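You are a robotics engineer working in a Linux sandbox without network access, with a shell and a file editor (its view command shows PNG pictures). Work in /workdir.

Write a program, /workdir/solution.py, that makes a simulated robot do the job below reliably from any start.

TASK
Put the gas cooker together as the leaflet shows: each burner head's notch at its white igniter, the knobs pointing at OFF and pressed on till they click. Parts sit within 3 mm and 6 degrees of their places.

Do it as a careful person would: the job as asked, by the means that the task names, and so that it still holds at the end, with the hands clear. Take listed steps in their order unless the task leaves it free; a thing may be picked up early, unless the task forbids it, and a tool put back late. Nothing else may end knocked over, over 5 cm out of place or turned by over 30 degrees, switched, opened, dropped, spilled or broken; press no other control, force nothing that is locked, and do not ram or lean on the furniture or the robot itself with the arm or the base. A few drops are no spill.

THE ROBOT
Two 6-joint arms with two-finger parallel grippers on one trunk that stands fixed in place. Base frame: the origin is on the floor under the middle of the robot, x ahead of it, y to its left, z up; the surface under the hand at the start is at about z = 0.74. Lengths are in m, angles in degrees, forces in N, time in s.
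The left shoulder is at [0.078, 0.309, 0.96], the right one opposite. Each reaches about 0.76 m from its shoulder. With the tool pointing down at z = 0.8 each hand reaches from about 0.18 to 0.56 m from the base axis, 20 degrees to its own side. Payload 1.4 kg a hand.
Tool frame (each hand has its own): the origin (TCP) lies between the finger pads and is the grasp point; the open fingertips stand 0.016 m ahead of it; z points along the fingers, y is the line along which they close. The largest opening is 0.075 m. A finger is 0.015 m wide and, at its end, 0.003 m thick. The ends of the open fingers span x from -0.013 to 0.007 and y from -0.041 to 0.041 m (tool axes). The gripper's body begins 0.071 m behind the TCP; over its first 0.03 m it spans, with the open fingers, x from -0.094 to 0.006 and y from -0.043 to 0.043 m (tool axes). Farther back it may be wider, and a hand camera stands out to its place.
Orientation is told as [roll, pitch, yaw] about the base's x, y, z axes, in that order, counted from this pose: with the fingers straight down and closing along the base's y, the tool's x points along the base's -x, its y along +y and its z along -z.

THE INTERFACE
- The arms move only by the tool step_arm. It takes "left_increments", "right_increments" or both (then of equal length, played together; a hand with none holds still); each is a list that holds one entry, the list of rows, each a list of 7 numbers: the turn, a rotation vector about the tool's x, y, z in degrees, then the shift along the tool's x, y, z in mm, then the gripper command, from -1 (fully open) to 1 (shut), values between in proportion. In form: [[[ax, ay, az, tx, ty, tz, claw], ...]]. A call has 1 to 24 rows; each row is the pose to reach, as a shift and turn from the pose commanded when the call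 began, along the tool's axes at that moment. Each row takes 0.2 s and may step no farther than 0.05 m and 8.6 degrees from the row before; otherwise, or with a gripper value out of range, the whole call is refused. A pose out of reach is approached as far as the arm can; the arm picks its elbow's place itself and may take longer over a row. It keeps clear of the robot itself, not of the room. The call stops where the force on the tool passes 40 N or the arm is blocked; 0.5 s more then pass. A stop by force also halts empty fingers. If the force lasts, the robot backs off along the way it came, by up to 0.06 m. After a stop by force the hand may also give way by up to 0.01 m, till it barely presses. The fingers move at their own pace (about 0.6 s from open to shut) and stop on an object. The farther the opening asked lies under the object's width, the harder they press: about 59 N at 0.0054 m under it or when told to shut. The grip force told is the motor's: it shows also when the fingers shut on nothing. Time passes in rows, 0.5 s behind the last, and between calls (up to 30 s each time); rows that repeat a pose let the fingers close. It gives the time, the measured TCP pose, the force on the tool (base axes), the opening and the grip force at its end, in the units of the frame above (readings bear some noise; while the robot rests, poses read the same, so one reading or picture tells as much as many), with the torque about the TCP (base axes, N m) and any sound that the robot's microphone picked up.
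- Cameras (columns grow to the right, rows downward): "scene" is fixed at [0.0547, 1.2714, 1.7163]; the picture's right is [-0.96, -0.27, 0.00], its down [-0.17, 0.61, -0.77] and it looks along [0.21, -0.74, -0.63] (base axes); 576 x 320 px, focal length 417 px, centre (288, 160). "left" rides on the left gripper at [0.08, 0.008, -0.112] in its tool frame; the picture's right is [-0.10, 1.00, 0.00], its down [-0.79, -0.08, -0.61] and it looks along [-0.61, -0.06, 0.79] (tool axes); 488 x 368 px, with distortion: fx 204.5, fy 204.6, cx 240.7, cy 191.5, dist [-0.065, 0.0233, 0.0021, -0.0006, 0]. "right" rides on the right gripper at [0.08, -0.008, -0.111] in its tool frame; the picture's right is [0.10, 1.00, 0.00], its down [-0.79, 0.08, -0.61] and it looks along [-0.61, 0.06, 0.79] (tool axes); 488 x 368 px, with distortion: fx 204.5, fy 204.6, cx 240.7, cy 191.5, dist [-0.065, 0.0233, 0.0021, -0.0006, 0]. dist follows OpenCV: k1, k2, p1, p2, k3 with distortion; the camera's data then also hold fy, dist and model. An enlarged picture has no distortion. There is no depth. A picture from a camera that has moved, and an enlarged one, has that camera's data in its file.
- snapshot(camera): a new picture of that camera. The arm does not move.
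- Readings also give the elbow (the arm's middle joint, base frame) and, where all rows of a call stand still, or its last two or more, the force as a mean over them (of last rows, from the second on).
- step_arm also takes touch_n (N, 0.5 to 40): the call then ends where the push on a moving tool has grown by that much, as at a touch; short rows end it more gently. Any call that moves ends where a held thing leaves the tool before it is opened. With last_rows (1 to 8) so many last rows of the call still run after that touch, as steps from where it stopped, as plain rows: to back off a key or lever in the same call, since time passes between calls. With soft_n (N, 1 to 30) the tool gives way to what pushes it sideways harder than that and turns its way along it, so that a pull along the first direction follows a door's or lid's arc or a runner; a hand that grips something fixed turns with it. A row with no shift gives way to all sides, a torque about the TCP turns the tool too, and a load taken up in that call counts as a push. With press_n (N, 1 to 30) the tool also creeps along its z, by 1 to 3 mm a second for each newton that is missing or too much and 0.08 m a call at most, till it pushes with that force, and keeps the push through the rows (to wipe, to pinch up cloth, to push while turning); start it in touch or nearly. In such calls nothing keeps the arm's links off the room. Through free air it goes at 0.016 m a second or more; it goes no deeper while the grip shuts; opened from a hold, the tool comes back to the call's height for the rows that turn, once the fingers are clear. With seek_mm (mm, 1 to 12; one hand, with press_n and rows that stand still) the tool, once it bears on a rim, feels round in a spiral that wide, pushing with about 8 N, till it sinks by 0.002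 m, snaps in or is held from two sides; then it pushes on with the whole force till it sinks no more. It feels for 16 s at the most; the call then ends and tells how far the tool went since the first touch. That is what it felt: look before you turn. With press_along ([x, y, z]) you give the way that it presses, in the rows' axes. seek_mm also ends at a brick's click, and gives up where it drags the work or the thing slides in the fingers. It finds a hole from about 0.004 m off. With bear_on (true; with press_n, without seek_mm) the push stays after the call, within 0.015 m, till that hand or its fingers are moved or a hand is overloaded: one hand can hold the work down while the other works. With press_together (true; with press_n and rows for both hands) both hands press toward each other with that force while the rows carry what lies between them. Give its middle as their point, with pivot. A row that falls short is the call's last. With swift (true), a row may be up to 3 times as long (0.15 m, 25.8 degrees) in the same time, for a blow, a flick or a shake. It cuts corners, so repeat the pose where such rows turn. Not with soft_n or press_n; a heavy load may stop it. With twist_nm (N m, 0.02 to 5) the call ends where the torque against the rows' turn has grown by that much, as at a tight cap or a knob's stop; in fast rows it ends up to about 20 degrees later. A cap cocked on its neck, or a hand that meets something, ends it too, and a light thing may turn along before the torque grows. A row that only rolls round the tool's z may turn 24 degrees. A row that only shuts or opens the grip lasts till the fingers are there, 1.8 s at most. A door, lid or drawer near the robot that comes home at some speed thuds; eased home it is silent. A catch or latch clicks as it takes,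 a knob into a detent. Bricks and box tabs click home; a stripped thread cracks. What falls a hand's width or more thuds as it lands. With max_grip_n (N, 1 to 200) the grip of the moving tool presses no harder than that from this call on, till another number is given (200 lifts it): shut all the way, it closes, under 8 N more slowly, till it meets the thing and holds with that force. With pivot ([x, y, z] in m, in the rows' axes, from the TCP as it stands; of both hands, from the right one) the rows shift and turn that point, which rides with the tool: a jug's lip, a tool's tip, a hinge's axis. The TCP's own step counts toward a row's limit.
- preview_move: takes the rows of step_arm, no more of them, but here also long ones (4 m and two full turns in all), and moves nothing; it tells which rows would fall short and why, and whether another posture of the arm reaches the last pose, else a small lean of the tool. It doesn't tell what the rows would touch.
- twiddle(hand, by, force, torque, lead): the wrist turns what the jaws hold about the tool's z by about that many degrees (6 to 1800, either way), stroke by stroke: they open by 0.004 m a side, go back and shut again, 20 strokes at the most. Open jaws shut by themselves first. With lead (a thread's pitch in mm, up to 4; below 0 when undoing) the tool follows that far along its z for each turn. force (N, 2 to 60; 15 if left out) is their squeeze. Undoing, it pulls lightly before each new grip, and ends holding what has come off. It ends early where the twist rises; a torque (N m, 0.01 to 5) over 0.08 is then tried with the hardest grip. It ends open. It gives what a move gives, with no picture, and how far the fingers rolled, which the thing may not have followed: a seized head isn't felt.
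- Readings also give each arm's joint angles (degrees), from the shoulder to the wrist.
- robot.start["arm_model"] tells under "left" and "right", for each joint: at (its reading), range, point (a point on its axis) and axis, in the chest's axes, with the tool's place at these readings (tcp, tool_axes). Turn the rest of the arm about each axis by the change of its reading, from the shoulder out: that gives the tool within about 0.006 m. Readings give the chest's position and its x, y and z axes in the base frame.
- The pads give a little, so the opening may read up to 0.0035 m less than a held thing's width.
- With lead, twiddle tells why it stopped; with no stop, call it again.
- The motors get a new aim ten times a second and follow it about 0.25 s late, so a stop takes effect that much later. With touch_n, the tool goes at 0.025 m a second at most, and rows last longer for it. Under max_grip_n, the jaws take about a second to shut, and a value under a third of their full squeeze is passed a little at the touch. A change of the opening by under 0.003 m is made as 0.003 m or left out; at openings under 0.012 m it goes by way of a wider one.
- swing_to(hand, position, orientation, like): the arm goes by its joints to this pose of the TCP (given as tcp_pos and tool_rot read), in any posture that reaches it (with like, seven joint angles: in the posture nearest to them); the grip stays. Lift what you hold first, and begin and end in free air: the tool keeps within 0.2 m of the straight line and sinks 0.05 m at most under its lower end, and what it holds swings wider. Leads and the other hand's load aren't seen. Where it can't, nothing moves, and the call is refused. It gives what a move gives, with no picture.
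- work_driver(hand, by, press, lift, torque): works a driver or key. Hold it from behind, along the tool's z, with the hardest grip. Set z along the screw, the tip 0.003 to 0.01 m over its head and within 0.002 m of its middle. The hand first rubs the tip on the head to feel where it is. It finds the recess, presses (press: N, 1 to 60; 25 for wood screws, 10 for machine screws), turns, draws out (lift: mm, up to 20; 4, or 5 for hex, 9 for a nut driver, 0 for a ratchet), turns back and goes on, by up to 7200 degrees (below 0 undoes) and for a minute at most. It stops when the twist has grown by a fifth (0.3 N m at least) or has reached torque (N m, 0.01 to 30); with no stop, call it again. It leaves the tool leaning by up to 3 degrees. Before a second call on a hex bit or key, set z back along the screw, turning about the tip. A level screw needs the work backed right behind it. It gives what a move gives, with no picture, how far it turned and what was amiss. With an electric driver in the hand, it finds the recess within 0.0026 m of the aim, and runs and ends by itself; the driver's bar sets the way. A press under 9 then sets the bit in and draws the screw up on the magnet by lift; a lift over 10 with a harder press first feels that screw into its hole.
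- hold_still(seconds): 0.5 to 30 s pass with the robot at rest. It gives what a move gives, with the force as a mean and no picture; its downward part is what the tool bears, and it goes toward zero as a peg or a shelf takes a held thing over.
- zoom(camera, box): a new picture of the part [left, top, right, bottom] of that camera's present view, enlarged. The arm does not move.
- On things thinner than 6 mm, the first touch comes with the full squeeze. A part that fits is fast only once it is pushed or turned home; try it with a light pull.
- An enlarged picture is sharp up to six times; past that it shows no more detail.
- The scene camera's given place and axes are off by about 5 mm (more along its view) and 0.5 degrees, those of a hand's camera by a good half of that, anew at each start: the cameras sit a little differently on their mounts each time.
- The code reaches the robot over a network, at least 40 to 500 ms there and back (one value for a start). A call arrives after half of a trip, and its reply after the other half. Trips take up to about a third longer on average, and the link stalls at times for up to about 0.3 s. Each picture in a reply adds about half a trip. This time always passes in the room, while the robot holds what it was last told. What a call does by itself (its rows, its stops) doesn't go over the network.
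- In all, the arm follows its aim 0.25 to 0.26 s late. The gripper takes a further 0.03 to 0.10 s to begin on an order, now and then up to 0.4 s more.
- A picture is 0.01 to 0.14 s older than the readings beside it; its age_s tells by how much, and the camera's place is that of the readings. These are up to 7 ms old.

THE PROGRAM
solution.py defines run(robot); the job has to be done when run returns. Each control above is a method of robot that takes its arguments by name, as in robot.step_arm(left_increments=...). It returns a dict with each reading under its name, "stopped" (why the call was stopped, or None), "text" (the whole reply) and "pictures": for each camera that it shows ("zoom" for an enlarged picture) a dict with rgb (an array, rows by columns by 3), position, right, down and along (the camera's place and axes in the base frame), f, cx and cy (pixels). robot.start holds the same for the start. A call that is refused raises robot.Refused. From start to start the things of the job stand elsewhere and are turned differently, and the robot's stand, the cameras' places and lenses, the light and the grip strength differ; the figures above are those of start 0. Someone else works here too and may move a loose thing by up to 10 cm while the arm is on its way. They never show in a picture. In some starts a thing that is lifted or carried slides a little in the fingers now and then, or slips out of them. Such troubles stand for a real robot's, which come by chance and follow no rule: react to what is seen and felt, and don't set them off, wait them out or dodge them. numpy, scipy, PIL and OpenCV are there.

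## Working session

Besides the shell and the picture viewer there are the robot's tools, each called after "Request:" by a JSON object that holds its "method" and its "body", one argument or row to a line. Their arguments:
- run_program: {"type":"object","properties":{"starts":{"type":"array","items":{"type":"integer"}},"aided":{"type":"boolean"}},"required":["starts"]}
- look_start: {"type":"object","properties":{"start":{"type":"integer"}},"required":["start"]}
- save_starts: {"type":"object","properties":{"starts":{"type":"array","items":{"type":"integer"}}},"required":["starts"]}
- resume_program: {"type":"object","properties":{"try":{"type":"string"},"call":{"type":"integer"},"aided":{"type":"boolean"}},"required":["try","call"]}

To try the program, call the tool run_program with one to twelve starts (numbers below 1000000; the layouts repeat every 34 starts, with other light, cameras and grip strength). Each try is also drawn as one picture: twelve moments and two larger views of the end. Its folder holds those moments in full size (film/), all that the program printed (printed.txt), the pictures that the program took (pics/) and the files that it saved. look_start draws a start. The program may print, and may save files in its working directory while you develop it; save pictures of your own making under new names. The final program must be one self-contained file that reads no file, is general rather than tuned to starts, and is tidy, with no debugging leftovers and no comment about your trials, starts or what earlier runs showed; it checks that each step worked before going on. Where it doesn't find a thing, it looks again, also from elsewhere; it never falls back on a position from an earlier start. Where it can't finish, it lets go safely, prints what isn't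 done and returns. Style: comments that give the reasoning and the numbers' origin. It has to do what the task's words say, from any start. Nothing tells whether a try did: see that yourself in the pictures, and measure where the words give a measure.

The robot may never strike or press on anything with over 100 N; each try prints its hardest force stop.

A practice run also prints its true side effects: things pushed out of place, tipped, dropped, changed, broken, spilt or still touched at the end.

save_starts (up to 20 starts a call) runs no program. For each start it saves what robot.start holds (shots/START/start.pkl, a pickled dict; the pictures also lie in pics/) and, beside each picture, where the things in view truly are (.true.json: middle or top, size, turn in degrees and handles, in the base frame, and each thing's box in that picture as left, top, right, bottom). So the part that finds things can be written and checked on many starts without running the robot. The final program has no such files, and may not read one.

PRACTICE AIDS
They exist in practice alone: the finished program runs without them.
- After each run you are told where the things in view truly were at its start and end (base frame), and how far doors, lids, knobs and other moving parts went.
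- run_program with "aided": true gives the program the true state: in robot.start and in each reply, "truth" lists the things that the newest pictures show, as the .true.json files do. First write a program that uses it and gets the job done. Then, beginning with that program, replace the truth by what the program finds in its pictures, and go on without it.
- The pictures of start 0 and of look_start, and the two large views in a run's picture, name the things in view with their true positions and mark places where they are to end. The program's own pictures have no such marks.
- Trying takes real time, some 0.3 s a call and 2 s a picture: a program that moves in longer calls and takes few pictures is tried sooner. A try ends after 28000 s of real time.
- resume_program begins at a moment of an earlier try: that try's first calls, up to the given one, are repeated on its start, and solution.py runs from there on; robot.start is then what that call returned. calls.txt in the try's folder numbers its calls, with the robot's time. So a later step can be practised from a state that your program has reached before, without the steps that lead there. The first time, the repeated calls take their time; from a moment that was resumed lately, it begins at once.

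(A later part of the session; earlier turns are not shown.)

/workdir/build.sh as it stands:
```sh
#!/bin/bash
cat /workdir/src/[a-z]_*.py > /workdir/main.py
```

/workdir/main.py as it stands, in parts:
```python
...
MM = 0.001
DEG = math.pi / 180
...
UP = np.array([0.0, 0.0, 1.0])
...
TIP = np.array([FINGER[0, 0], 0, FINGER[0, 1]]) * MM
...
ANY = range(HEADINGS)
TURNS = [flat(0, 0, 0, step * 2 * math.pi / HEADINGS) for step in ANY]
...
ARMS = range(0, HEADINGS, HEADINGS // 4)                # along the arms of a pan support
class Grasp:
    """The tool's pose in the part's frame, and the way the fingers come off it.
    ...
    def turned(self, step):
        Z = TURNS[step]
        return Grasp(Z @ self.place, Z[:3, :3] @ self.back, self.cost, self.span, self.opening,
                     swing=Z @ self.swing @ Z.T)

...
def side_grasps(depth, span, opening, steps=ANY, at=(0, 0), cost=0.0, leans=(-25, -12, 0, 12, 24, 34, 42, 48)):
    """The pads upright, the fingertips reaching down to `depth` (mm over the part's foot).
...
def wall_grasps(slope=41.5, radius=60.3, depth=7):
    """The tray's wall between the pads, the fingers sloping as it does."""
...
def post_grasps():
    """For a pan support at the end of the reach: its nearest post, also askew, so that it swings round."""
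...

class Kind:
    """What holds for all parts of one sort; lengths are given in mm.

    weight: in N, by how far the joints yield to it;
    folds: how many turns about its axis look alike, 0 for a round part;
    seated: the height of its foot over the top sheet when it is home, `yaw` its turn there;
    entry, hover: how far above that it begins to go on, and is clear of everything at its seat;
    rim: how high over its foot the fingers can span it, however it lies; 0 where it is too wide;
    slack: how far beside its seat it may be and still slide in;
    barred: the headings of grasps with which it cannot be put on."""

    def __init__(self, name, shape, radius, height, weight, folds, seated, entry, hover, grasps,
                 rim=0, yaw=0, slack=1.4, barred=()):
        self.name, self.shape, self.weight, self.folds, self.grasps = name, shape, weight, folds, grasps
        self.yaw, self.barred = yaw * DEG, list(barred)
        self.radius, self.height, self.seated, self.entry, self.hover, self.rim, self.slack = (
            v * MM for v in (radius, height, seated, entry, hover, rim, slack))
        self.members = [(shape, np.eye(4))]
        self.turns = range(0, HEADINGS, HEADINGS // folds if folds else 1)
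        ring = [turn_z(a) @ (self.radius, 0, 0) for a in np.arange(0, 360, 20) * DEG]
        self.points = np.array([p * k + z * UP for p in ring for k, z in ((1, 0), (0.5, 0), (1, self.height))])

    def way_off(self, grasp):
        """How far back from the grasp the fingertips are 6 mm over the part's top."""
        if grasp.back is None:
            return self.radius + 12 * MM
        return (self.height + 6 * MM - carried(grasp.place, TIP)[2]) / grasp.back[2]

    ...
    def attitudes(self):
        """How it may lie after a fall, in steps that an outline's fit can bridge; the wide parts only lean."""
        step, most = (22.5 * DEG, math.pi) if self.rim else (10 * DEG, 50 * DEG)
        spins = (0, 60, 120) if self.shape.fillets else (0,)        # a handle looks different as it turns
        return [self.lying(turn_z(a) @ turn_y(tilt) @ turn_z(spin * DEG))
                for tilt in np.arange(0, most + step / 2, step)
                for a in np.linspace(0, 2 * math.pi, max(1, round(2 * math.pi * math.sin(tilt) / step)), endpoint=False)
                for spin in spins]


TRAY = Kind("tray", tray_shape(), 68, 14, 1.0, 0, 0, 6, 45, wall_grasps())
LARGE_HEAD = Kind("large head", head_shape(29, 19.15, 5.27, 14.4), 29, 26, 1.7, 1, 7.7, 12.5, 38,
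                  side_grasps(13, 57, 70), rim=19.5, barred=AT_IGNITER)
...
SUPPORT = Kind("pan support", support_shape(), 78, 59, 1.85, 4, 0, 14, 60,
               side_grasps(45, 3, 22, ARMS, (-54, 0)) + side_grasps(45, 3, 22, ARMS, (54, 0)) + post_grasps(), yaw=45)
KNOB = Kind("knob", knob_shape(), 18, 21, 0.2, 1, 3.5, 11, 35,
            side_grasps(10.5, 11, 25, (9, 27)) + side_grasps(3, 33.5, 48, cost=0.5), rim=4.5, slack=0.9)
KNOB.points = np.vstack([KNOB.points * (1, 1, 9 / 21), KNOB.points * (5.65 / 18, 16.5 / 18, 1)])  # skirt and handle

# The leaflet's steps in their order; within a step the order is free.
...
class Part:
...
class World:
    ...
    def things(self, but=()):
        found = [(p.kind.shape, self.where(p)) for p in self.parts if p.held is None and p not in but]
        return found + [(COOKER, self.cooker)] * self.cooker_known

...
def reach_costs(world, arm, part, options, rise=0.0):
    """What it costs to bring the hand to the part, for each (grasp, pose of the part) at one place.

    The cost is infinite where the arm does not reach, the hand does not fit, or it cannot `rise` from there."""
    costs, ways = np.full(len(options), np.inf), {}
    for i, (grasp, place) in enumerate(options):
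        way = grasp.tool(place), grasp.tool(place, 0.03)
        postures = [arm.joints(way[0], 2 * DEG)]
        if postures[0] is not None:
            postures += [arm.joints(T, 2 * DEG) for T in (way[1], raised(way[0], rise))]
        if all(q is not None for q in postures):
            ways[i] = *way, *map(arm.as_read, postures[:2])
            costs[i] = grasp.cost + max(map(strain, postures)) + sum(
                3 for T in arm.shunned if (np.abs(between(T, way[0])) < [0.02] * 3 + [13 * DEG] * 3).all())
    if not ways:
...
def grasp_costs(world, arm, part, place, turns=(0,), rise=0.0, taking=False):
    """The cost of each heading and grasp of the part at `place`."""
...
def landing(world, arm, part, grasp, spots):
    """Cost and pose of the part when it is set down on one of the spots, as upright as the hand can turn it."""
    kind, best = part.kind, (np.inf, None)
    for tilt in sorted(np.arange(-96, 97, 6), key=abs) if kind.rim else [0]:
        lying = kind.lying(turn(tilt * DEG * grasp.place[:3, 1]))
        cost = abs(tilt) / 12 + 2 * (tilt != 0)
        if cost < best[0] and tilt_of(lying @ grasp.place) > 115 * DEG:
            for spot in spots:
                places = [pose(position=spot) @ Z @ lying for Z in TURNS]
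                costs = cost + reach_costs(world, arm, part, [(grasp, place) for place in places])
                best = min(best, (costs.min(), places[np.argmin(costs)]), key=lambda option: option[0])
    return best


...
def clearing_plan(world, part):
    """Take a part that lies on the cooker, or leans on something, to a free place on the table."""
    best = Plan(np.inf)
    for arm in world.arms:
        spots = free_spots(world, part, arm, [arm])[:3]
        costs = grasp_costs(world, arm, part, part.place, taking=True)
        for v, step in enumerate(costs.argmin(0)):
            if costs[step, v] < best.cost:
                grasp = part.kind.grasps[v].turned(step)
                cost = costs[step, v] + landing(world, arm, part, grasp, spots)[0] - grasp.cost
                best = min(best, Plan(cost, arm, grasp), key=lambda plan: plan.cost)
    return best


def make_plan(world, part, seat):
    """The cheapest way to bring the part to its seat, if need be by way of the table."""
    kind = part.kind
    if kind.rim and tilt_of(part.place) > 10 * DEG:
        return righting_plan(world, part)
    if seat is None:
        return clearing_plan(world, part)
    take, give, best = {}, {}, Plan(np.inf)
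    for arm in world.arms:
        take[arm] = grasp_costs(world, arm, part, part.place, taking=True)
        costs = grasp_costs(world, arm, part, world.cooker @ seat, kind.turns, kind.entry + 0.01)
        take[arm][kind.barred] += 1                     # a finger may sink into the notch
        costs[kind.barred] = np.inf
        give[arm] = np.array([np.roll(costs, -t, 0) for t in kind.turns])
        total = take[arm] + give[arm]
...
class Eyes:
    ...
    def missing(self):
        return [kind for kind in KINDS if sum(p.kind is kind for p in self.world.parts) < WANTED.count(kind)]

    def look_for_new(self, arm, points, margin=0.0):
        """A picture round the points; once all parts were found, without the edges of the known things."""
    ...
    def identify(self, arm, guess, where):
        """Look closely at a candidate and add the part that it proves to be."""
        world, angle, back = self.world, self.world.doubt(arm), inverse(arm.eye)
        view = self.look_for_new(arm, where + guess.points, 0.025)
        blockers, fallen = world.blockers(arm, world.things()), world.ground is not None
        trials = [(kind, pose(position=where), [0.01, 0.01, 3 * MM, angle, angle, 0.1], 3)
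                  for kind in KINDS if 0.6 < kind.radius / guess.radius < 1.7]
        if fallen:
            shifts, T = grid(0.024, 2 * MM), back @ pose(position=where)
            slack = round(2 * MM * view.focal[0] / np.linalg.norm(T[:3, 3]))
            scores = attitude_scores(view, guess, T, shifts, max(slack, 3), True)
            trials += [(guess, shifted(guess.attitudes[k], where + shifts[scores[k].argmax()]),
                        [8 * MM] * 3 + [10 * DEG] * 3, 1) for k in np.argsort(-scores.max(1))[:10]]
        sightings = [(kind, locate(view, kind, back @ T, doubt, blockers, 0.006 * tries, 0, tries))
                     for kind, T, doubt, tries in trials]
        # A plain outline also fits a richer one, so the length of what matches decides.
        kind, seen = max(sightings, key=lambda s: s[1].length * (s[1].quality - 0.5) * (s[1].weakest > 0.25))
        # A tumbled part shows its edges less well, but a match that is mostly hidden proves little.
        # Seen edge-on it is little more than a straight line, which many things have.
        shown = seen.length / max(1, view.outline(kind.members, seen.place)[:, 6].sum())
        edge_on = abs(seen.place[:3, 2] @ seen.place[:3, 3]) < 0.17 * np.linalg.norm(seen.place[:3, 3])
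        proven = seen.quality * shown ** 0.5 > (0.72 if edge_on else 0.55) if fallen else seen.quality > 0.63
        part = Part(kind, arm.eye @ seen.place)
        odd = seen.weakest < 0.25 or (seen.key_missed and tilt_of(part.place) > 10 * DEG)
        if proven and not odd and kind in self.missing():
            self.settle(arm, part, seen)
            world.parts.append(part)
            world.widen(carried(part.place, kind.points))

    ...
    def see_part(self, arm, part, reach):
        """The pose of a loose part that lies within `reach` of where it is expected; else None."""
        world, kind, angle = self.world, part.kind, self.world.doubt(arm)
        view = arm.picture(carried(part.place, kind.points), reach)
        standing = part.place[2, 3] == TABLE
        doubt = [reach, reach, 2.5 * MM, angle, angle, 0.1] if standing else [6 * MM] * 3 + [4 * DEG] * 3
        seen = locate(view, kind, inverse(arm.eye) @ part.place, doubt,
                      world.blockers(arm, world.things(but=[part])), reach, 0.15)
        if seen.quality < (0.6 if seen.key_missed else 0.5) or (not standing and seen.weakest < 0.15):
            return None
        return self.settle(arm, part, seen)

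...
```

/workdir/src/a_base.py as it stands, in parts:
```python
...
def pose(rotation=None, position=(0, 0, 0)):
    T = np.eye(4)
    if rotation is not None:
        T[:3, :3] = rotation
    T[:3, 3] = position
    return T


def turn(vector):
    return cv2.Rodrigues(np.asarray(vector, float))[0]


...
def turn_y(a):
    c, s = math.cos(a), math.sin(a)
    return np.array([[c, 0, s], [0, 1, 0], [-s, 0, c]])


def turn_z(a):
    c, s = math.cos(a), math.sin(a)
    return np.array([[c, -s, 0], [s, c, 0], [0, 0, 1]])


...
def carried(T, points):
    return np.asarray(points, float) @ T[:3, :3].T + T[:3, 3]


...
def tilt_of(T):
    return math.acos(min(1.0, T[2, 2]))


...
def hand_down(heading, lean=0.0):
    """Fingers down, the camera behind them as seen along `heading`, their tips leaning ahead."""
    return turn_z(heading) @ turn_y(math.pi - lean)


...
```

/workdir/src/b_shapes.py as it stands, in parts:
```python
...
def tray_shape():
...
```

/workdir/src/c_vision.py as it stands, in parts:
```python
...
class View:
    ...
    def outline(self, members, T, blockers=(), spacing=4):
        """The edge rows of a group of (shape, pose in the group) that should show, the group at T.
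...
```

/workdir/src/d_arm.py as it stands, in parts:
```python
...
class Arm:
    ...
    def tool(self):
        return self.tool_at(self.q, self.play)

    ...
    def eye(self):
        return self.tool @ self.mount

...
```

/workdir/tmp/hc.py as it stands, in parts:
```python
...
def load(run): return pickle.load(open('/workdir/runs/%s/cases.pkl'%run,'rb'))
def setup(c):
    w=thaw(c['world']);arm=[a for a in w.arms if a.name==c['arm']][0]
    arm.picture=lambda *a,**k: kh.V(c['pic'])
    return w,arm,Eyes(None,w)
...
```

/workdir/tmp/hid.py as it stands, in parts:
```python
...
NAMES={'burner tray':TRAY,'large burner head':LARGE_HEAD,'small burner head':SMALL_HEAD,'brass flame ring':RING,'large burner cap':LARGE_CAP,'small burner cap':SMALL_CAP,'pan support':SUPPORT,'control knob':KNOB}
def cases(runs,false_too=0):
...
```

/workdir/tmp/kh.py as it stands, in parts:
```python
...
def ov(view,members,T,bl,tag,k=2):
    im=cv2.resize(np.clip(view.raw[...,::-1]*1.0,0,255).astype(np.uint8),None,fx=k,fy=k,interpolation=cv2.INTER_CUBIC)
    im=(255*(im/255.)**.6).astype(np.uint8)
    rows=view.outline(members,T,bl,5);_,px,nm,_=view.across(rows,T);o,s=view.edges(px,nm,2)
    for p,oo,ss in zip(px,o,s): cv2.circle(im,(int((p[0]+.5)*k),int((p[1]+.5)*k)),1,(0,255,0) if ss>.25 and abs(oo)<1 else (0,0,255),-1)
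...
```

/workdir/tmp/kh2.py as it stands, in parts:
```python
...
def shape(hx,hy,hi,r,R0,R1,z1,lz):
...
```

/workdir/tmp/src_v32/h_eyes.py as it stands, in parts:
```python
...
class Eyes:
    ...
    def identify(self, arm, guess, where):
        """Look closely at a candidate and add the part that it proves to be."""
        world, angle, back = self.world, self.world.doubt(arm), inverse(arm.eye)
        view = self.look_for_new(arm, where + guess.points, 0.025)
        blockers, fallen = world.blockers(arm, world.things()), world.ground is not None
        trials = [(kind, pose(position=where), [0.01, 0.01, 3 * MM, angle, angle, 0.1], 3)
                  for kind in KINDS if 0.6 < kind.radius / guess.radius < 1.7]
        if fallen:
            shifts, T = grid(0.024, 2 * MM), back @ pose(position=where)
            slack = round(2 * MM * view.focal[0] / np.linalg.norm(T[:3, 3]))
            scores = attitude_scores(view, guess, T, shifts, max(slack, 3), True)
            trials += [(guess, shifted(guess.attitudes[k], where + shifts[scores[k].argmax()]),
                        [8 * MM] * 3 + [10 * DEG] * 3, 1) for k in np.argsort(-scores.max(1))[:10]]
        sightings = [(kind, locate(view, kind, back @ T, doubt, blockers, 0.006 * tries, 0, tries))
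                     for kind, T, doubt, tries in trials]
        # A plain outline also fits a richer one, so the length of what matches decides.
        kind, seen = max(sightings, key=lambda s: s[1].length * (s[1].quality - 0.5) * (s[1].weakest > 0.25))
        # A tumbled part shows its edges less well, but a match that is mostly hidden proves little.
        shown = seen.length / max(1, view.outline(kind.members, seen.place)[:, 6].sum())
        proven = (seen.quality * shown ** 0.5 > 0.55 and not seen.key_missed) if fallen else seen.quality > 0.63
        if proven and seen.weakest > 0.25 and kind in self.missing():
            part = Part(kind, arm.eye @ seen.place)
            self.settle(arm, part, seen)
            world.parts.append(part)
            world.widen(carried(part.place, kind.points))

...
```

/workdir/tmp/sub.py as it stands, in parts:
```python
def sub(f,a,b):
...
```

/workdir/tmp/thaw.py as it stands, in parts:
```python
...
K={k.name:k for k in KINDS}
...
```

```bash
cd /workdir; export PYTHONPATH=$PYTHONPATH:tmp; cat > tmp/htab.py <<'E'
"""table of the winning sighting of each recorded identify case: python tmp/htab.py part nparts out"""
import sys,inspect
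from hc import *
from hid import NAMES
part,parts,out=int(sys.argv[1]),int(sys.argv[2]),sys.argv[3]
runs=sys.argv[4:] or sorted(f[5:-10] for f in glob.glob('runs/*/cases.pkl'))
rows=[];i=0
for run in runs:
    try: C=[c for c in load(run) if c['what']=='id']
    except Exception: continue
    if len(C)>60: C=C[:20]+C[20::max(1,(len(C)-20)//40)]
    for c in C:
        i+=1
        if i%parts!=part: continue
        g,where=c['args'][:2];w,arm,e=setup(c);res=[];_l=main.locate;m=len(w.parts);miss=e.missing()
        def loc(view,kind,*a,**k):
            s=_l(view,kind,*a,**k);res.append((kind,s,view,a[2]));return s
        main.locate=loc;eye=arm.eye.copy()
        try: e.identify(arm,K[g],where)
        finally: main.locate=_l
        kind,s,view,bl=max(res,key=lambda r:r[1].length*(r[1].quality-.5)*(r[1].weakest>.25))
        shown=s.length/max(1,view.outline(kind.members,s.place)[:,6].sum())
        cosv=abs(s.place[:3,2]@s.place[:3,3])/np.linalg.norm(s.place[:3,3]);T=eye@s.place;mid=carried(T,kind.height/2*UP)
        true=[(t['centre'],t.get('tilt')) for t in c['truth'] or [] if NAMES.get(t['name']) is kind and np.linalg.norm(np.array(t['centre'])-mid)<.025]
        r=dict(run=run,n=c['n'],guess=g,kind=kind.name,q=s.quality,k=s.keyed,kl=s.key_length,L=s.length,w=s.weakest,shown=shown,cos=cosv,tilt=tilt_of(T)/DEG,mid=mid,took=len(w.parts)>m,missing=kind in miss,true=true,hastruth=bool(c['truth']))
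        if s.quality*shown**.5>.45 and kind in miss: r['im']=kh.ov(view,kind.members,s.place,bl,'%s %d q%.2f k%.2f'%(run,c['n'],s.quality,s.keyed),1)
        rows.append(r)
    pickle.dump(rows,open(out,'wb'))
print('done',len(rows))
E
(OMP_NUM_THREADS=1 python tmp/htab.py 0 2 tmp/ht0.pkl > tmp/ht0.txt 2>&1 &) ; (OMP_NUM_THREADS=1 python tmp/htab.py 1 2 tmp/ht1.pkl > tmp/ht1.txt 2>&1 &) ; sleep 45; cat tmp/ht0.txt; cat src/d_arm.py
```

```text
# ---------------------------------------------------------------- the arms

# The chain of robot.start["arm_model"]: azimuth, shoulder, elbow, wrist pitch, yaw and roll.
UPPER, FORE, BEND = 0.264, math.hypot(0.06, 0.245), math.atan2(0.06, 0.245)
WRIST, TOOL = 0.0741, np.array([0.044, 0, 0.1663])
LOW = np.array([-110, -84, 22, -86, -86, -116]) * DEG   # the joints' ranges, less about 2 degrees
HIGH = np.array([110, 114, 170, 86, 86, 116]) * DEG
FRICTION = np.array([0.17, 0.8, 0.55, 0.45, 0.55, 0.4]) * DEG   # how far each joint trails its command
YIELD = np.array([0, 0.7, 0.62, 3.4, 3.4, 3.4]) * DEG   # how far it gives way per N m, from its force readings
PLAY = 0.14 * DEG                                       # the azimuth's gear play, to each side
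OPEN = 0.075
FLIP = np.diag([-1.0, 1, -1])                           # the tool's axes at roll = pitch = yaw = 0


def forward(q):
    """The tool's pose, from the foot of the arm."""
    a, b, c = q[1], q[1] + q[2], q[1] + q[2] + q[3]
    out = 0.02 + UPPER * math.sin(a) + FORE * math.sin(b - BEND) + WRIST * math.sin(c)
    up = UPPER * math.cos(a) + FORE * math.cos(b - BEND) + WRIST * math.cos(c)
    R = turn_z(q[0]) @ turn_y(c) @ turn_x(q[4]) @ turn_z(q[5])
    return pose(R, np.array([out * math.cos(q[0]), out * math.sin(q[0]), up]) + R @ TOOL)


def backward(T):
    """The joint angles for a tool pose, elbow up; None if the arm is too short."""
    x, y, z = T[:3, 3] - T[:3, :3] @ TOOL
    azimuth = math.atan2(y, x)
    R = turn_z(-azimuth) @ T[:3, :3]
    pitch = math.atan2(R[0, 2], R[2, 2]) % (2 * math.pi)
    out, up = math.hypot(x, y) - 0.02 - WRIST * math.sin(pitch), z - WRIST * math.cos(pitch)
    cosine = (out * out + up * up - UPPER ** 2 - FORE ** 2) / (2 * UPPER * FORE)
    if abs(cosine) > 1:
        return None
    bend = math.acos(cosine)
    shoulder = math.atan2(out, up) - math.atan2(FORE * math.sin(bend), UPPER + FORE * cosine)
    return np.array([azimuth, shoulder, bend + BEND, pitch - shoulder - bend - BEND,
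                     -math.asin(max(-1.0, min(1.0, R[1, 2]))), math.atan2(R[1, 0], R[1, 1])])


class Arm:
    """One arm with its camera.  `q` are the joints as read; `tool` is where the hand really is."""

    def __init__(self, robot, name, error):
        self.robot, self.name = robot, name
        self.foot = np.array([0.06, 0.3 if name == "left" else -0.3, 0.96])
        self.error = error                              # six joint offsets and a shift of the foot
        # Beyond the load's sag, a joint's command less its reading is friction times its direction plus a rest.
        self.lag = np.column_stack([FRICTION, 0 * FRICTION])
        self.lag_doubt = np.array([np.diag([0.3 * f, 0.3 * f]) ** 2 for f in FRICTION])
        self.q, self.play, self.opening = None, 0.0, OPEN
        self.latched = False                            # whether a snap was heard, and no pop since
        self.note(robot.start)
        self.aim = None                                 # the joints last commanded, where known
        self.lens = View(robot.start["pictures"][name])
        self.mount = inverse(self.tool) @ self.lens.told    # the camera in the tool's frame
        self.load = None                                # the part in the fingers
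        self.shunned = []                               # tool poses at which the present part has gone wrong

    def note(self, reply):
        j, side = np.array(reply[self.name + "_joint angles"]) * DEG, np.sign(-self.foot[1])
        q = np.array([side * j[0], j[1], j[3], j[4], side * (j[5] - 90 * DEG), side * j[6]])
        if self.q is not None:                          # the arm trails the motor by the play
            self.play = np.clip(self.play - (q[0] - self.q[0]), -PLAY, PLAY)
        self.q, self.width, self.reply = q, reply[self.name + "_width"], reply
        for sound in re.findall("snap|click|pop", "".join(re.findall("heard:.*", reply.get("text", "")))):
            self.latched = sound != "pop"

    def as_read(self, q):
        """The tool's pose as the robot itself reckons it."""
        return shifted(forward(q), self.foot)

    def tool_at(self, q, play=0.0):
        q = q + self.error[:6]
        q[0] += play
        return shifted(forward(q), self.foot + self.error[6:])

    @property
    def tool(self):
        return self.tool_at(self.q, self.play)

    @property
    def eye(self):
        return self.tool @ self.mount

    def joints(self, T, margin=0.0):
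        """The readings that put the tool at T; None if out of reach."""
        q = backward(shifted(T, -self.foot - self.error[6:]))
        if q is not None:
            q -= self.error[:6]
            if (q > LOW + margin).all() and (q < HIGH - margin).all():
                return q
        return None

    def line(self, start, end):
        """Joint angles along the straight way between two tool poses."""
        way = between(start, end)
        count = 1 + int(np.linalg.norm(way[:3]) / 0.015)
        if self.joints(end) is None:
            raise Trouble("out of reach")
        return [self.joints_near(start @ from_vector(way * k / count)) for k in range(1, count + 1)]

    def joints_near(self, T):
        """Joints for T; where that is out of reach, for a pose that leans out more and lies nearer."""
        out = (T[:3, 3] - self.foot) * (1, 1, 0)
        out /= np.linalg.norm(out)
        for k in range(25):
            q = self.joints(pose(turn(np.cross(out, UP) * k * 2 * DEG) @ T[:3, :3], T[:3, 3] - k * 2 * MM * out))
            if q is not None:
                return q
        raise Trouble("out of reach")

    def load_to(self, place):
        """The tool's pose that brings the load to `place`; at the end of the reach it may tilt by 3 degrees."""
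        across = np.cross(place[:3, 3] - self.foot, UP)
        across /= np.linalg.norm(across)
        for tilt in np.arange(0, 3.1, 0.5) * DEG:
            T = pose(turn(tilt * across) @ place[:3, :3], place[:3, 3]) @ inverse(self.load.held)
            if self.joints(T) is not None:
                return T
        raise Trouble("out of reach")

    def order(self, control, **arguments):
        """Call a control that moves the arm; it has to run to its end."""
        self.aim = None
        try:
            self.note(control(**arguments))
        except self.robot.Refused as refusal:
            raise Trouble(f"a move was refused: {refusal}") from None
        if self.reply["stopped"] or "out of reach" in self.reply["text"]:
            raise Trouble(f"a move ended early: {self.reply['stopped'] or 'out of reach'}")

    def swing(self, q):
        """An absolute move; it also makes the commanded pose known again."""
        T = self.as_read(q)
        R = T[:3, :3] @ FLIP
        angles = math.atan2(R[2, 1], R[2, 2]), -math.asin(R[2, 0]), math.atan2(R[1, 0], R[0, 0])
        self.order(self.robot.swing_to, hand=self.name, position=T[:3, 3].tolist(),
                   orientation=[a / DEG for a in angles], like=list(self.reply[self.name + "_joint angles"]))
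        self.aim = q

    def rows(self, start, poses):
        """The argument of step_arm that leads from one commanded pose through others."""
        ways, claw = [between(start, T) for T in poses], 1 - 2 * self.opening / OPEN
        return {self.name + "_increments": [[[*(w[3:] / DEG).tolist(), *(w[:3] / MM).tolist(), claw] for w in ways]]}

    def commanded(self):
        if self.aim is None:
            self.swing(self.q)
        return forward(self.aim)

    def may_go(self, *poses):
        """Ask the robot whether it would let the tool go through these poses."""
        start, postures = self.commanded(), [self.joints(T) for T in poses]
        if any(q is None for q in postures):
            return False
        return "short" not in self.robot.preview_move(**self.rows(start, map(forward, postures)))["text"]

    def send(self, aims, **options):
        """Command joint angles, one set a row."""
        poses = [self.commanded()]
        for q in aims:                                  # split what exceeds a row's 50 mm and 8.6 degrees
            last = poses[-1]
            way = between(last, forward(q))
            count = 1 + int(max(np.linalg.norm(way[:3]) / 0.048, np.linalg.norm(way[3:]) / (8.3 * DEG)))
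            poses += [last @ from_vector(way * k / count) for k in range(1, count + 1)]
        for first in range(1, len(poses), 24):
            self.order(self.robot.step_arm, **self.rows(poses[first - 1], poses[first:first + 24]), **options)
        self.aim = aims[-1]

    def sag(self, q, push=0.0):
        """How far each joint has to be commanded ahead to bear the load, or to push it down (N)."""
        if self.load is None:
            return np.zeros(6)
        here, *nudged = ((forward(q + nudge) @ self.load.held)[2, 3] for nudge in 1e-4 * np.eye(7, 6, -1))
        return YIELD * (self.load.kind.weight - push) * (np.array(nudged) - here) / 1e-4

    def follow(self, path, speed=0.15, free=True, push=0.0):
        """Move through joint angles, each joint commanded ahead by its friction, its sag and its play.

        In `free` air the arm has to arrive, and its lag there refines the friction figures."""
        self.commanded()
        here = self.q + [self.play, 0, 0, 0, 0, 0]
        path = np.array([here, *path])
        ways = [between(forward(a), forward(b)) for a, b in zip(path, path[1:])]
        # Turning the hand by a radian counts like 0.25 m of travel.
        ends = np.cumsum([0] + [max(np.linalg.norm(w[:3]), 0.25 * np.linalg.norm(w[3:]), 1e-6) for w in ways])
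        count = math.ceil(ends[-1] / (0.2 * speed))
        if count > 2:                                   # start and stop at half speed
            marks = np.r_[0, np.arange(0.5, count), count] / count
        else:
            marks = np.arange(count + 1) / count
        steps = np.column_stack([np.interp(marks * ends[-1], ends, column) for column in path.T])
        moves = np.diff(steps, axis=0)
        moving = np.abs(moves).sum(0) > 0.05 * DEG      # less is below what a joint can do
        aims = steps[1:] + np.sign(moves) * moving * self.lag[:, 0] + self.lag[:, 1]
        aims += [self.sag(q, push) for q in steps[1:]]
        aims[:, 0] += np.sign(moves[:, 0]) * PLAY if moving[0] else -self.play
        self.send(aims)
        self.lag_doubt[:, 1, 1] += ends[-1] * (0.5 * FRICTION) ** 2
        if free:
            lag = self.aim - self.q - self.sag(self.q)
            if np.abs(lag).max() > 4 * DEG:
                self.aim = None
                raise Trouble("the arm fell short")
            last = moves[-2:].sum(0)
            for j in np.flatnonzero((np.abs(last) > 0.5 * DEG) & (last * moves[-1] > 0)):
                rate, doubt = np.array([np.sign(last[j]), 1]), self.lag_doubt[j]
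                gain = doubt @ rate / (rate @ doubt @ rate + (0.25 * DEG) ** 2)
                self.lag[j] += gain * (lag[j] - rate @ self.lag[j])
                doubt -= np.outer(gain, rate @ doubt)

    def hold(self, part):
        """Note a new load, or None; the joints' sag changes with it."""
        self.load, self.latched = part, self.latched and part is None
        self.lag[:, 1] = 0
        self.lag_doubt[:, 0, 1] = self.lag_doubt[:, 1, 0] = 0
        self.lag_doubt[:, 1, 1] = (FRICTION * (0.4 if part else 0.3)) ** 2

    def move(self, *poses, speed=0.08, free=True):
        """Go in straight lines through the tool poses."""
        self.follow([q for a, b in zip((self.tool, *poses), poses) for q in self.line(a, b)], speed, free)

    def rub(self, middle, radius):
        """Slide the load round a tool pose and back to it, pressed just hard enough to drop into a hole."""
        angles = np.linspace(0, 4 * math.pi, 25)
        shifts = [turn_z(a) @ (radius * math.sin(a / 4) ** 0.5, 0, 0) for a in angles[:-1]] + [0]
        self.follow([self.joints_near(shifted(middle, shift)) for shift in shifts], 0.01, False, push=1.2)

    def press(self, force, goal):
        """Push the load straight down with this force, follow it to a tool pose, and ease off there.

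        Each joint is commanded ahead by just what it will yield, so the hand neither leans nor slides."""
        end = self.joints_near(goal)
        postures = np.vstack([[self.q] * 4, np.linspace(self.q, end, 4), [end] * 7])
        shares = np.r_[1:7, 6, 6, 6:-1:-1] / 6
        try:
            self.send([np.clip(q + self.sag(q, force * share), LOW, HIGH) for q, share in zip(postures, shares)])
        except Trouble:                                 # the robot may take so long a lead for a blocked arm
            self.swing(end)

    def set_fingers(self, opening):
        """Open or shut on the spot."""
        self.commanded()
        self.opening = opening
        self.send([self.aim] * 2)

    def picture(self, points=None, margin=0.0):
        """A picture from the hand: all of it, or enlarged round world points."""
        box = None
        if points is not None:
            points = carried(inverse(self.eye), points)
            pixels, size = self.lens.project(points), self.lens.size
            pad = margin / np.linalg.norm(points, axis=1).min() * self.lens.focal[0]
            low, high = np.maximum(pixels.min(0) - pad, 0), np.minimum(pixels.max(0) + pad, size)
            half = size / 2 * max(1 / 6, *((high - low) / size))    # sharp up to six times
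            middle = np.clip((low + high) / 2, half, size - half)
            if half[0] < 0.4 * size[0]:
                box = [*(middle - half).tolist(), *(middle + half).tolist()]
        reply = self.robot.zoom(camera=self.name, box=box) if box else self.robot.snapshot(camera=self.name)
        return View(reply["pictures"]["zoom" if box else self.name])
```

```bash
cd /workdir; sed -n 1,123p src/a_base.py; sleep 420; cat tmp/ht0.txt tmp/ht1.txt; ls -la tmp/ht?.pkl
```

```text
"""Put the gas cooker together.

Every thing is known by its outline.  The hand cameras fit these outlines to their pictures, which
gives a thing's pose relative to the camera to a few tenths of a millimetre.  The arms' own readings
are off by up to a centimetre, so they only carry the hand from one look to the next: each grasp and
each placing is steered by what the camera sees of the part and of its seat.

Poses are 4 x 4 matrices, lengths are metres and angles radians; shapes are written in millimetres.
"""
import math
import re
from contextlib import contextmanager, suppress
from functools import cached_property, lru_cache
from itertools import chain

import cv2
import numpy as np
from scipy.spatial import ConvexHull

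cv2.setNumThreads(1)

MM = 0.001
DEG = math.pi / 180
TABLE = 0.74                # height of the table, from the task
HOB = TABLE + 0.0623        # height of the cooker's top sheet
HIGH_UP = TABLE + 0.25      # hands at this height pass over everything
UP = np.array([0.0, 0.0, 1.0])


class Trouble(Exception):
    """A step did not work; the caller looks again and tries anew."""


class Stuck(Exception):
    """There is no way to go on."""


# ---------------------------------------------------------------- poses

def pose(rotation=None, position=(0, 0, 0)):
    T = np.eye(4)
    if rotation is not None:
        T[:3, :3] = rotation
    T[:3, 3] = position
    return T


def turn(vector):
    return cv2.Rodrigues(np.asarray(vector, float))[0]


def turn_x(a):
    c, s = math.cos(a), math.sin(a)
    return np.array([[1, 0, 0], [0, c, -s], [0, s, c]])


def turn_y(a):
    c, s = math.cos(a), math.sin(a)
    return np.array([[c, 0, s], [0, 1, 0], [-s, 0, c]])


def turn_z(a):
    c, s = math.cos(a), math.sin(a)
    return np.array([[c, -s, 0], [s, c, 0], [0, 0, 1]])


def inverse(T):
    return pose(T[:3, :3].T, -T[:3, :3].T @ T[:3, 3])


def carried(T, points):
    return np.asarray(points, float) @ T[:3, :3].T + T[:3, 3]


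def from_vector(x):
    """The pose with shift x[:3] and rotation vector x[3:]."""
    return pose(turn(x[3:]), x[:3])


def to_vector(T):
    R = T[:3, :3]
    axis = np.array([R[2, 1] - R[1, 2], R[0, 2] - R[2, 0], R[1, 0] - R[0, 1]]) / 2
    sine = np.linalg.norm(axis)
    return np.r_[T[:3, 3], axis * math.atan2(sine, (np.trace(R) - 1) / 2) / max(sine, 1e-12)]


def between(A, B):
    """B as seen from A, as a vector."""
    return to_vector(inverse(A) @ B)


def flat(x, y, z, yaw=0.0):
    return pose(turn_z(yaw), (x, y, z))


def yaw_of(T):
    return math.atan2(T[1, 0] - T[0, 1], T[0, 0] + T[1, 1])


def tilt_of(T):
    return math.acos(min(1.0, T[2, 2]))


def shifted(T, shift):
    return pose(T[:3, :3], T[:3, 3] + shift)


def raised(T, height):
    return shifted(T, height * UP)


def hand_down(heading, lean=0.0):
    """Fingers down, the camera behind them as seen along `heading`, their tips leaning ahead."""
    return turn_z(heading) @ turn_y(math.pi - lean)


def grid(reach, step):
    """Level shifts that fill a disc."""
    n = int(reach / step + 0.5)
    x, y = np.mgrid[-n:n + 1, -n:n + 1].reshape(2, -1) * step
    return np.c_[x, y, 0 * x][np.hypot(x, y) < reach + step / 2]


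-rw-r--r-- 1 agent agent 27815611 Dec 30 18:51 tmp/ht0.pkl
-rw-r--r-- 1 agent agent 27815603 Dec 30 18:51 tmp/ht1.pkl
```

```bash
cd /workdir; cat tmp/ht0.txt tmp/ht1.txt; ls -la tmp/ht?.pkl; pgrep -af htab; head -c 300 solution.py
```

```text
done 299
done 299
-rw-r--r-- 1 agent agent 40927454 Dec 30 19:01 tmp/ht0.pkl
-rw-r--r-- 1 agent agent 38748889 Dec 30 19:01 tmp/ht1.pkl
import sys; sys.path.insert(0,'/workdir')
import os,harness
DROPS={}
def body(robot):
    n=int(os.getcwd().split('start')[-1]) if 'start' in os.getcwd() else None
    print('cwd',os.getcwd(),'start',n)
    if n in DROPS: harness.DROP['p']=DROPS[n]
    harness.main.run(robot)
run=harness.logged(body
```

```bash
cd /workdir; cat > tmp/hshow.py <<'E'
import pickle,sys,numpy as np,cv2
R=sorted([r for f in sys.argv[1:] for r in pickle.load(open(f,'rb'))],key=lambda r:(r['run'],r['n']))
ims=[]
for r in R:
    p=r['q']*r['shown']**.5;proven=p>(.72 if r['cos']<.17 else .55) and r['w']>=.25 and r['missing']
    if proven and not r['took']:
        print(r['run'],r['n'],r['kind'],'q%.2f p%.2f k%.2f kl%.0f L%.0f w%.2f cos%.2f t%.0f'%(r['q'],p,r['k'],r['kl'],r['L'],r['w'],r['cos'],r['tilt']),r['mid'].round(3),r['true']);ims.append(r['im'])
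print('--- taken')
for r in R:
    if r['took'] and (r['tilt']>10): print(r['run'],r['n'],r['kind'],'q%.2f p%.2f k%.2f kl%.0f L%.0f w%.2f cos%.2f t%.0f'%(r['q'],r['q']*r['shown']**.5,r['k'],r['kl'],r['L'],r['w'],r['cos'],r['tilt']),r['mid'].round(3),r['true'] if r['hastruth'] else '?')
print('--- true, not taken')
for r in R:
    if r['true'] and not r['took'] and r['missing']: print(r['run'],r['n'],r['kind'],'q%.2f p%.2f k%.2f kl%.0f L%.0f w%.2f cos%.2f t%.0f'%(r['q'],r['q']*r['shown']**.5,r['k'],r['kl'],r['L'],r['w'],r['cos'],r['tilt']),r['mid'].round(3),r['true'])
E
python tmp/hshow.py tmp/ht0.pkl tmp/ht1.pkl | cut -c1-170
```

```text
035_start127 184 large head q0.62 p0.62 k0.09 kl21 L312 w0.54 cos0.42 t90 [ 0.463 -0.292  0.767] []
035_start127 216 large head q0.72 p0.71 k0.07 kl20 L309 w0.60 cos0.43 t90 [ 0.465 -0.292  0.768] []
035_start127 2160 large head q0.71 p0.71 k0.05 kl21 L313 w0.62 cos0.43 t90 [ 0.464 -0.292  0.768] []
035_start130 203 large head q0.71 p0.71 k0.05 kl22 L326 w0.62 cos0.41 t90 [0.367 0.074 0.769] []
035_start130 228 large head q0.71 p0.71 k0.12 kl21 L306 w0.62 cos0.41 t90 [0.367 0.074 0.768] []
035_start130 262 large head q0.75 p0.75 k0.13 kl21 L326 w0.59 cos0.49 t89 [0.369 0.074 0.771] []
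--- taken
023_start29 255 large head q0.76 p0.76 k0.37 kl25 L412 w0.68 cos0.82 t180 [ 0.472 -0.04   0.752] ?
023_start29 307 large head q0.75 p0.76 k0.43 kl27 L417 w0.68 cos0.84 t180 [ 0.471 -0.039  0.752] ?
023_start29 338 large head q0.76 p0.76 k0.49 kl25 L412 w0.68 cos0.85 t179 [ 0.473 -0.039  0.753] ?
029_start1 280 large cap q0.91 p0.91 k0.00 kl0 L176 w0.84 cos0.48 t90 [0.404 0.515 0.768] [([0.417, 0.511, 0.769], 90)]
029_start1 308 large cap q0.93 p0.93 k0.00 kl0 L328 w0.84 cos0.92 t178 [0.359 0.471 0.746] [([0.374, 0.467, 0.747], 178)]
029_start1 336 large cap q0.98 p0.98 k0.00 kl0 L177 w0.86 cos0.48 t90 [0.403 0.515 0.768] [([0.414, 0.509, 0.769], 90)]
029_start1 392 large cap q0.94 p0.93 k0.00 kl0 L322 w0.84 cos0.92 t179 [0.342 0.541 0.747] [([0.356, 0.537, 0.747], 178)]
029_start1 420 large cap q0.86 p0.86 k0.00 kl0 L268 w0.71 cos0.37 t90 [0.358 0.535 0.768] [([0.372, 0.533, 0.769], 90)]
029_start1 476 large cap q0.94 p0.94 k0.00 kl0 L318 w0.88 cos0.94 t178 [0.374 0.483 0.746] [([0.387, 0.481, 0.747], 178)]
029_start1 504 large cap q0.84 p0.85 k0.00 kl0 L271 w0.72 cos0.37 t90 [0.379 0.493 0.767] [([0.393, 0.49, 0.769], 90)]
029_start1 560 large cap q0.91 p0.92 k0.00 kl0 L318 w0.82 cos0.93 t177 [0.361 0.537 0.746] [([0.375, 0.534, 0.747], 178)]
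029_start1 588 large cap q0.84 p0.85 k0.00 kl0 L279 w0.75 cos0.45 t90 [0.406 0.489 0.767] [([0.42, 0.486, 0.769], 90)]
029_start2 288 large cap q0.94 p0.94 k0.00 kl0 L317 w0.85 cos0.88 t178 [0.396 0.494 0.748] [([0.388, 0.494, 0.747], 178)]
029_start24 242 small head q0.70 p0.68 k0.57 kl22 L331 w0.59 cos0.80 t159 [0.606 0.24  0.827] [([0.613, 0.234, 0.826], 160)]
029_start3 177 small head q0.74 p0.77 k0.74 kl8 L155 w0.28 cos0.08 t41 [0.626 0.126 0.83 ] []
029_start3 207 small head q0.76 p0.76 k0.80 kl21 L158 w0.29 cos0.08 t40 [0.626 0.125 0.832] []
029_start9 316 large cap q0.87 p0.82 k0.00 kl0 L160 w0.73 cos0.69 t33 [0.507 0.304 0.819] [([0.519, 0.301, 0.822], 33)]
029_start9 344 large cap q0.90 p0.90 k0.00 kl0 L328 w0.80 cos0.94 t178 [0.381 0.445 0.747] [([0.396, 0.441, 0.747], 178)]
029_start9 378 large cap q0.80 p0.80 k0.00 kl0 L273 w0.73 cos0.44 t90 [0.442 0.448 0.766] [([0.455, 0.444, 0.769], 90)]
029_start9 434 large cap q0.90 p0.90 k0.00 kl0 L323 w0.79 cos0.93 t178 [0.397 0.483 0.746] [([0.41, 0.48, 0.747], 178)]
029_start9 460 large cap q0.92 p0.92 k0.00 kl0 L297 w0.80 cos0.94 t178 [0.326 0.555 0.748] [([0.34, 0.551, 0.747], 178)]
029_start9 488 large cap q0.84 p0.83 k0.00 kl0 L276 w0.71 cos0.44 t90 [0.359 0.59  0.767] [([0.375, 0.586, 0.769], 90)]
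029_start9 544 large cap q0.92 p0.92 k0.00 kl0 L319 w0.83 cos0.94 t177 [0.297 0.616 0.748] [([0.312, 0.611, 0.747], 178)]
029_start9 572 large cap q0.85 p0.85 k0.00 kl0 L266 w0.71 cos0.37 t90 [0.341 0.57  0.766] [([0.357, 0.568, 0.769], 90)]
029_start9 628 large cap q0.88 p0.88 k0.00 kl0 L319 w0.79 cos0.91 t177 [0.355 0.517 0.747] [([0.369, 0.512, 0.747], 178)]
029_start9 697 small cap q0.91 p0.86 k0.00 kl0 L288 w0.84 cos0.84 t177 [ 0.397 -0.012  0.809] [([0.41, -0.013, 0.809], 177)]
029_start9 834 knob q0.80 p0.77 k0.78 kl40 L174 w0.60 cos0.79 t20 [0.293 0.117 0.758] [([0.282, 0.127, 0.75], 0), ([0.309, 0.116, 0.756], 20)]
029_start9 890 knob q0.60 p0.60 k0.28 kl7 L173 w0.35 cos0.41 t133 [0.332 0.047 0.754] [([0.346, 0.048, 0.752], 133)]
029_start9 903 knob q0.61 p0.61 k0.07 kl2 L170 w0.40 cos0.41 t133 [0.331 0.047 0.755] [([0.346, 0.048, 0.752], 133)]
029_start9 1389 knob q0.55 p0.55 k0.00 kl0 L134 w0.42 cos0.99 t131 [0.739 0.015 0.75 ] []
035_start127 148 large head q0.72 p0.72 k0.79 kl23 L366 w0.62 cos0.98 t180 [ 0.333 -0.171  0.753] ?
035_start130 165 large head q0.71 p0.72 k0.44 kl25 L421 w0.63 cos0.88 t180 [ 0.396 -0.051  0.754] ?
--- true, not taken
029_start16 298 large cap q0.73 p0.72 k0.00 kl0 L202 w0.35 cos0.03 t90 [0.406 0.348 0.769] [([0.397, 0.357, 0.769], 90)]
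029_start3 2557 large head q0.29 p0.29 k0.33 kl21 L310 w0.21 cos0.71 t0 [0.616 0.213 0.841] [([0.629, 0.217, 0.823], 0)]
029_start3 2677 large head q0.19 p0.18 k0.65 kl23 L333 w0.06 cos0.72 t0 [0.62  0.212 0.828] [([0.629, 0.217, 0.823], 0)]
029_start9 127 tray q0.08 p0.08 k0.00 kl0 L649 w0.02 cos0.86 t0 [0.524 0.233 0.831] [([0.526, 0.251, 0.814], 5)]
029_start9 994 knob q0.50 p0.51 k0.68 kl36 L147 w0.32 cos0.41 t85 [0.33  0.05  0.758] [([0.346, 0.048, 0.752], 133)]
```

```bash
cd /workdir; cp -r src tmp/src_v35; export PYTHONPATH=$PYTHONPATH:tmp; cat tmp/sub.py; cat > tmp/e59.py <<'E'
from sub import *
sub('h_eyes','''        part = Part(kind, arm.eye @ seen.place)
        odd = seen.weakest < 0.25 or (seen.key_missed and tilt_of(part.place) > 10 * DEG)
        if proven and not odd and kind in self.missing():
''','''        if proven and seen.weakest > 0.25 and kind in self.missing():
            part = Part(kind, None)
''')
sub('h_eyes','''        view = self.look_for_new(arm, where + guess.points, 0.025)
        blockers, fallen = world.blockers(arm, world.things()), world.ground is not None
''','''        blockers, fallen = world.blockers(arm, world.things()), world.ground is not None
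        view = self.look_for_new(arm, where + np.vstack([guess.points, fallen * 2 * guess.radius * UP]), 0.025)
''')
sub('h_eyes','''(0.6 if seen.key_missed else 0.5)''','''(0.6 if standing and seen.key_missed else 0.5)''')
sub('e_kinds','''class Kind:
''','''def turning_grasps(at, span, opening, leans, steps=ANY):
    """For a wide part that has turned over: the hand leans so far that it comes from outside or from the foot.

    The fingertips reach 6.5 mm past the point `at`, with the camera on either side."""
    rotations = [hand_down(0, lean * DEG) @ turn_z(roll) for lean in leans for roll in (0, math.pi)]
    return [Grasp(pose(R, np.array(at) * MM + R[:, 2] * (6.5 * MM - TIP[2])), -R[:, 2], 1, span * MM, opening * MM,
                  steps) for R in rotations]


class Kind:
''')
sub('e_kinds','''    rim: how high over its foot the fingers can span it, however it lies; 0 where it is too wide;
''','''    rim: how high over its foot the fingers can span it, however it lies; a wide part has `turning` grasps instead;
''')
sub('e_kinds','''                 rim=0, yaw=0, slack=1.4, barred=()):''','''                 rim=0, turning=(), yaw=0, slack=1.4, barred=()):''')
sub('e_kinds','''        self.yaw, self.barred = yaw * DEG, list(barred)''','''        self.turning, self.yaw, self.barred = list(turning), yaw * DEG, list(barred)''')
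sub('e_kinds','''        """How far back from the grasp the fingertips are 6 mm over the part's top."""
        if grasp.back is None:''','''        """How far back from the grasp the fingertips are 6 mm over the part's top, or clear of one that topples."""
        if grasp.back is None or grasp.back[2] < 0.5:''')
sub('e_kinds','''        """How it may lie after a fall, in steps that an outline's fit can bridge; the wide parts only lean."""
        step, most = (22.5 * DEG, math.pi) if self.rim else (10 * DEG, 50 * DEG)
        spins = (0, 60, 120) if self.shape.fillets else (0,)        # a handle looks different as it turns
        return [self.lying(turn_z(a) @ turn_y(tilt) @ turn_z(spin * DEG))
                for tilt in np.arange(0, most + step / 2, step)
''','''        """How it may lie after a fall, in steps that an outline's fit can bridge."""
        step = math.pi / (8 if self.rim else 16)
        spins = (0, 60, 120) if self.shape.fillets else (0,)        # a handle looks different as it turns
        return [self.lying(turn_z(a) @ turn_y(tilt) @ turn_z(self.yaw + spin * DEG))
                for tilt in np.arange(0, math.pi + step / 2, step)
''')
sub('e_kinds','''TRAY = Kind("tray", tray_shape(), 68, 14, 1.0, 0, 0, 6, 45, wall_grasps())
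''','''TRAY = Kind("tray", tray_shape(), 68, 14, 1.0, 0, 0, 6, 45, wall_grasps(),
            turning=turning_grasps((0, -51, 5), 32, 46, (132, 146, 214, 228)))      # from its hole to its rim
''')
sub('e_kinds','''side_grasps(45, 3, 22, ARMS, (54, 0)) + post_grasps(), yaw=45)
''','''side_grasps(45, 3, 22, ARMS, (54, 0)) + post_grasps(),
               turning=turning_grasps((-75, 0, 44), 3, 22, (70, 85, 100, 115, 128), ARMS), yaw=45)
SUPPORT.points = np.vstack([SUPPORT.points * (73 / 78, 73 / 78, 12 / 59)]           # ring and posts
                           + [carried(TURNS[k], (78 * MM, 0, z * MM)) for k in ARMS for z in (0, 59)])
''')
sub('g_plan','''grasp.tool(place), grasp.tool(place, 0.03)''','''grasp.tool(place), grasp.tool(place, max(0.03, part.kind.way_off(grasp)))''')
sub('g_plan','''    for tilt in sorted(np.arange(-96, 97, 6), key=abs) if kind.rim else [0]:
        lying = kind.lying(turn(tilt * DEG * grasp.place[:3, 1]))
''','''    for tilt in sorted(np.arange(-96, 97, 6), key=abs):
        lying = kind.lying(turn(tilt * DEG * grasp.place[:3, 1]))
        if kind.turning:                                # leave a wide part room to topple
            lying[:2, 3] += 0.5 * kind.radius * lying[:2, 2]
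''')
sub('g_plan','''    """Take a part that lies on the cooker, or leans on something, to a free place on the table."""''','''    """Take a part that lies on the cooker, leans on something or has turned over to a free place on the table."""''')
sub('g_plan','''        costs = grasp_costs(world, arm, part, part.place, taking=True)
        for v, step in enumerate(costs.argmin(0)):
            if costs[step, v] < best.cost:
                grasp = part.kind.grasps[v].turned(step)
                cost = costs[step, v] + landing(world, arm, part, grasp, spots)[0] - grasp.cost
''','''        for sort in part.kind.grasps + part.kind.turning:
            grasps = [sort.turned(step) for step in sort.steps]
            costs = reach_costs(world, arm, part, [(grasp, part.place @ grasp.swing) for grasp in grasps])
            if costs.min() < best.cost:
                grasp = grasps[np.argmin(costs)]
                cost = costs.min() + landing(world, arm, part, grasp, spots)[0] - grasp.cost
''')
sub('g_plan','''    if seat is None:
        return clearing_plan''','''    if seat is None or tilt_of(part.place) > 50 * DEG:
        return clearing_plan''')
E
python tmp/e59.py && ./build.sh; cat tmp/plan.py
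```

```text
def sub(f,a,b):
    f=('/workdir/src/'+f+('' if f.endswith('.py') else '.py')) if '/' not in f else f
    s=open(f).read(); assert s.count(a)==1,(f,a,s.count(a)); open(f,'w').write(s.replace(a,b))
def between_(f,a,b,new):
    """replace from the start of a up to (not including) b"""
    f=('/workdir/src/'+f+('' if f.endswith('.py') else '.py')) if '/' not in f else f
    s=open(f).read(); assert s.count(a)==1,(f,a,s.count(a)); i=s.index(a); j=s.index(b,i+1) if b else len(s); open(f,'w').write(s[:i]+new+s[j:])
import sys,pickle,time;sys.path[:0]=['/workdir','/workdir/tmp']
from main import *
from lay import things,cooker
NAMES={'burner tray':TRAY,'large burner head':LARGE_HEAD,'small burner head':SMALL_HEAD,'brass flame ring':RING,'large burner cap':LARGE_CAP,'small burner cap':SMALL_CAP,'pan support':SUPPORT,'control knob':KNOB}
class Rb: pass
def fill(w,T):
    C=cooker(T);w.state[18:]=C[0,3],C[1,3],yaw_of(C);w.cooker_known=True
    w.parts=[Part(NAMES[t['name']],flat(*t['centre'][:2],TABLE,t['yaw']*DEG+NAMES[t['name']].yaw)) for t in T if t['name'] in NAMES]
    w.note_ground()
def desc(w,p,plan):
    if not np.isfinite(plan.cost): return 'NONE'
    g=plan.grasp;a=plan.arm;q0=a.joints(g.tool(w.where(p)@g.swing));q1=a.joints(g.tool(plan.spot if plan.seat is None else w.cooker@plan.seat))
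    return '%s%.1f%s l%d e%d/%d r%d/%d'%(a.name[0].upper(),plan.cost,'*' if plan.seat is None else '',math.acos(-g.place[2,2])/DEG+.5,q0[2]/DEG,q1[2]/DEG,q0[5]/DEG,q1[5]/DEG)
if __name__=='__main__':
  for s in map(int,sys.argv[1:]):
    r=Rb();r.start=pickle.load(open(f'shots/{s}/start.pkl','rb'));w=World(r);fill(w,things(s));t0=time.time();out=[]
    for step in STEPS:
        for kind,at in sorted(step,key=lambda j:-carried(w.cooker,[j[1][0]*MM,0,0])[1]):
            p=max([p for p in w.parts if p.kind is kind and p.seat is None],key=lambda p:p.place[1,3])
            seat=flat(at[0]*MM,at[1]*MM,kind.seated,kind.yaw);o=[]
            for _ in range(4):
                plan=make_plan(w,p,seat);o.append(desc(w,p,plan))
                if plan.spot is None: break
                p.place=plan.spot
            p.seat=seat
            if len(o)>1 or plan.cost>1.8: out.append(kind.name+': '+' > '.join(o))
    print(s,'%.0fs'%(time.time()-t0),' | '.join(out),flush=True)
```

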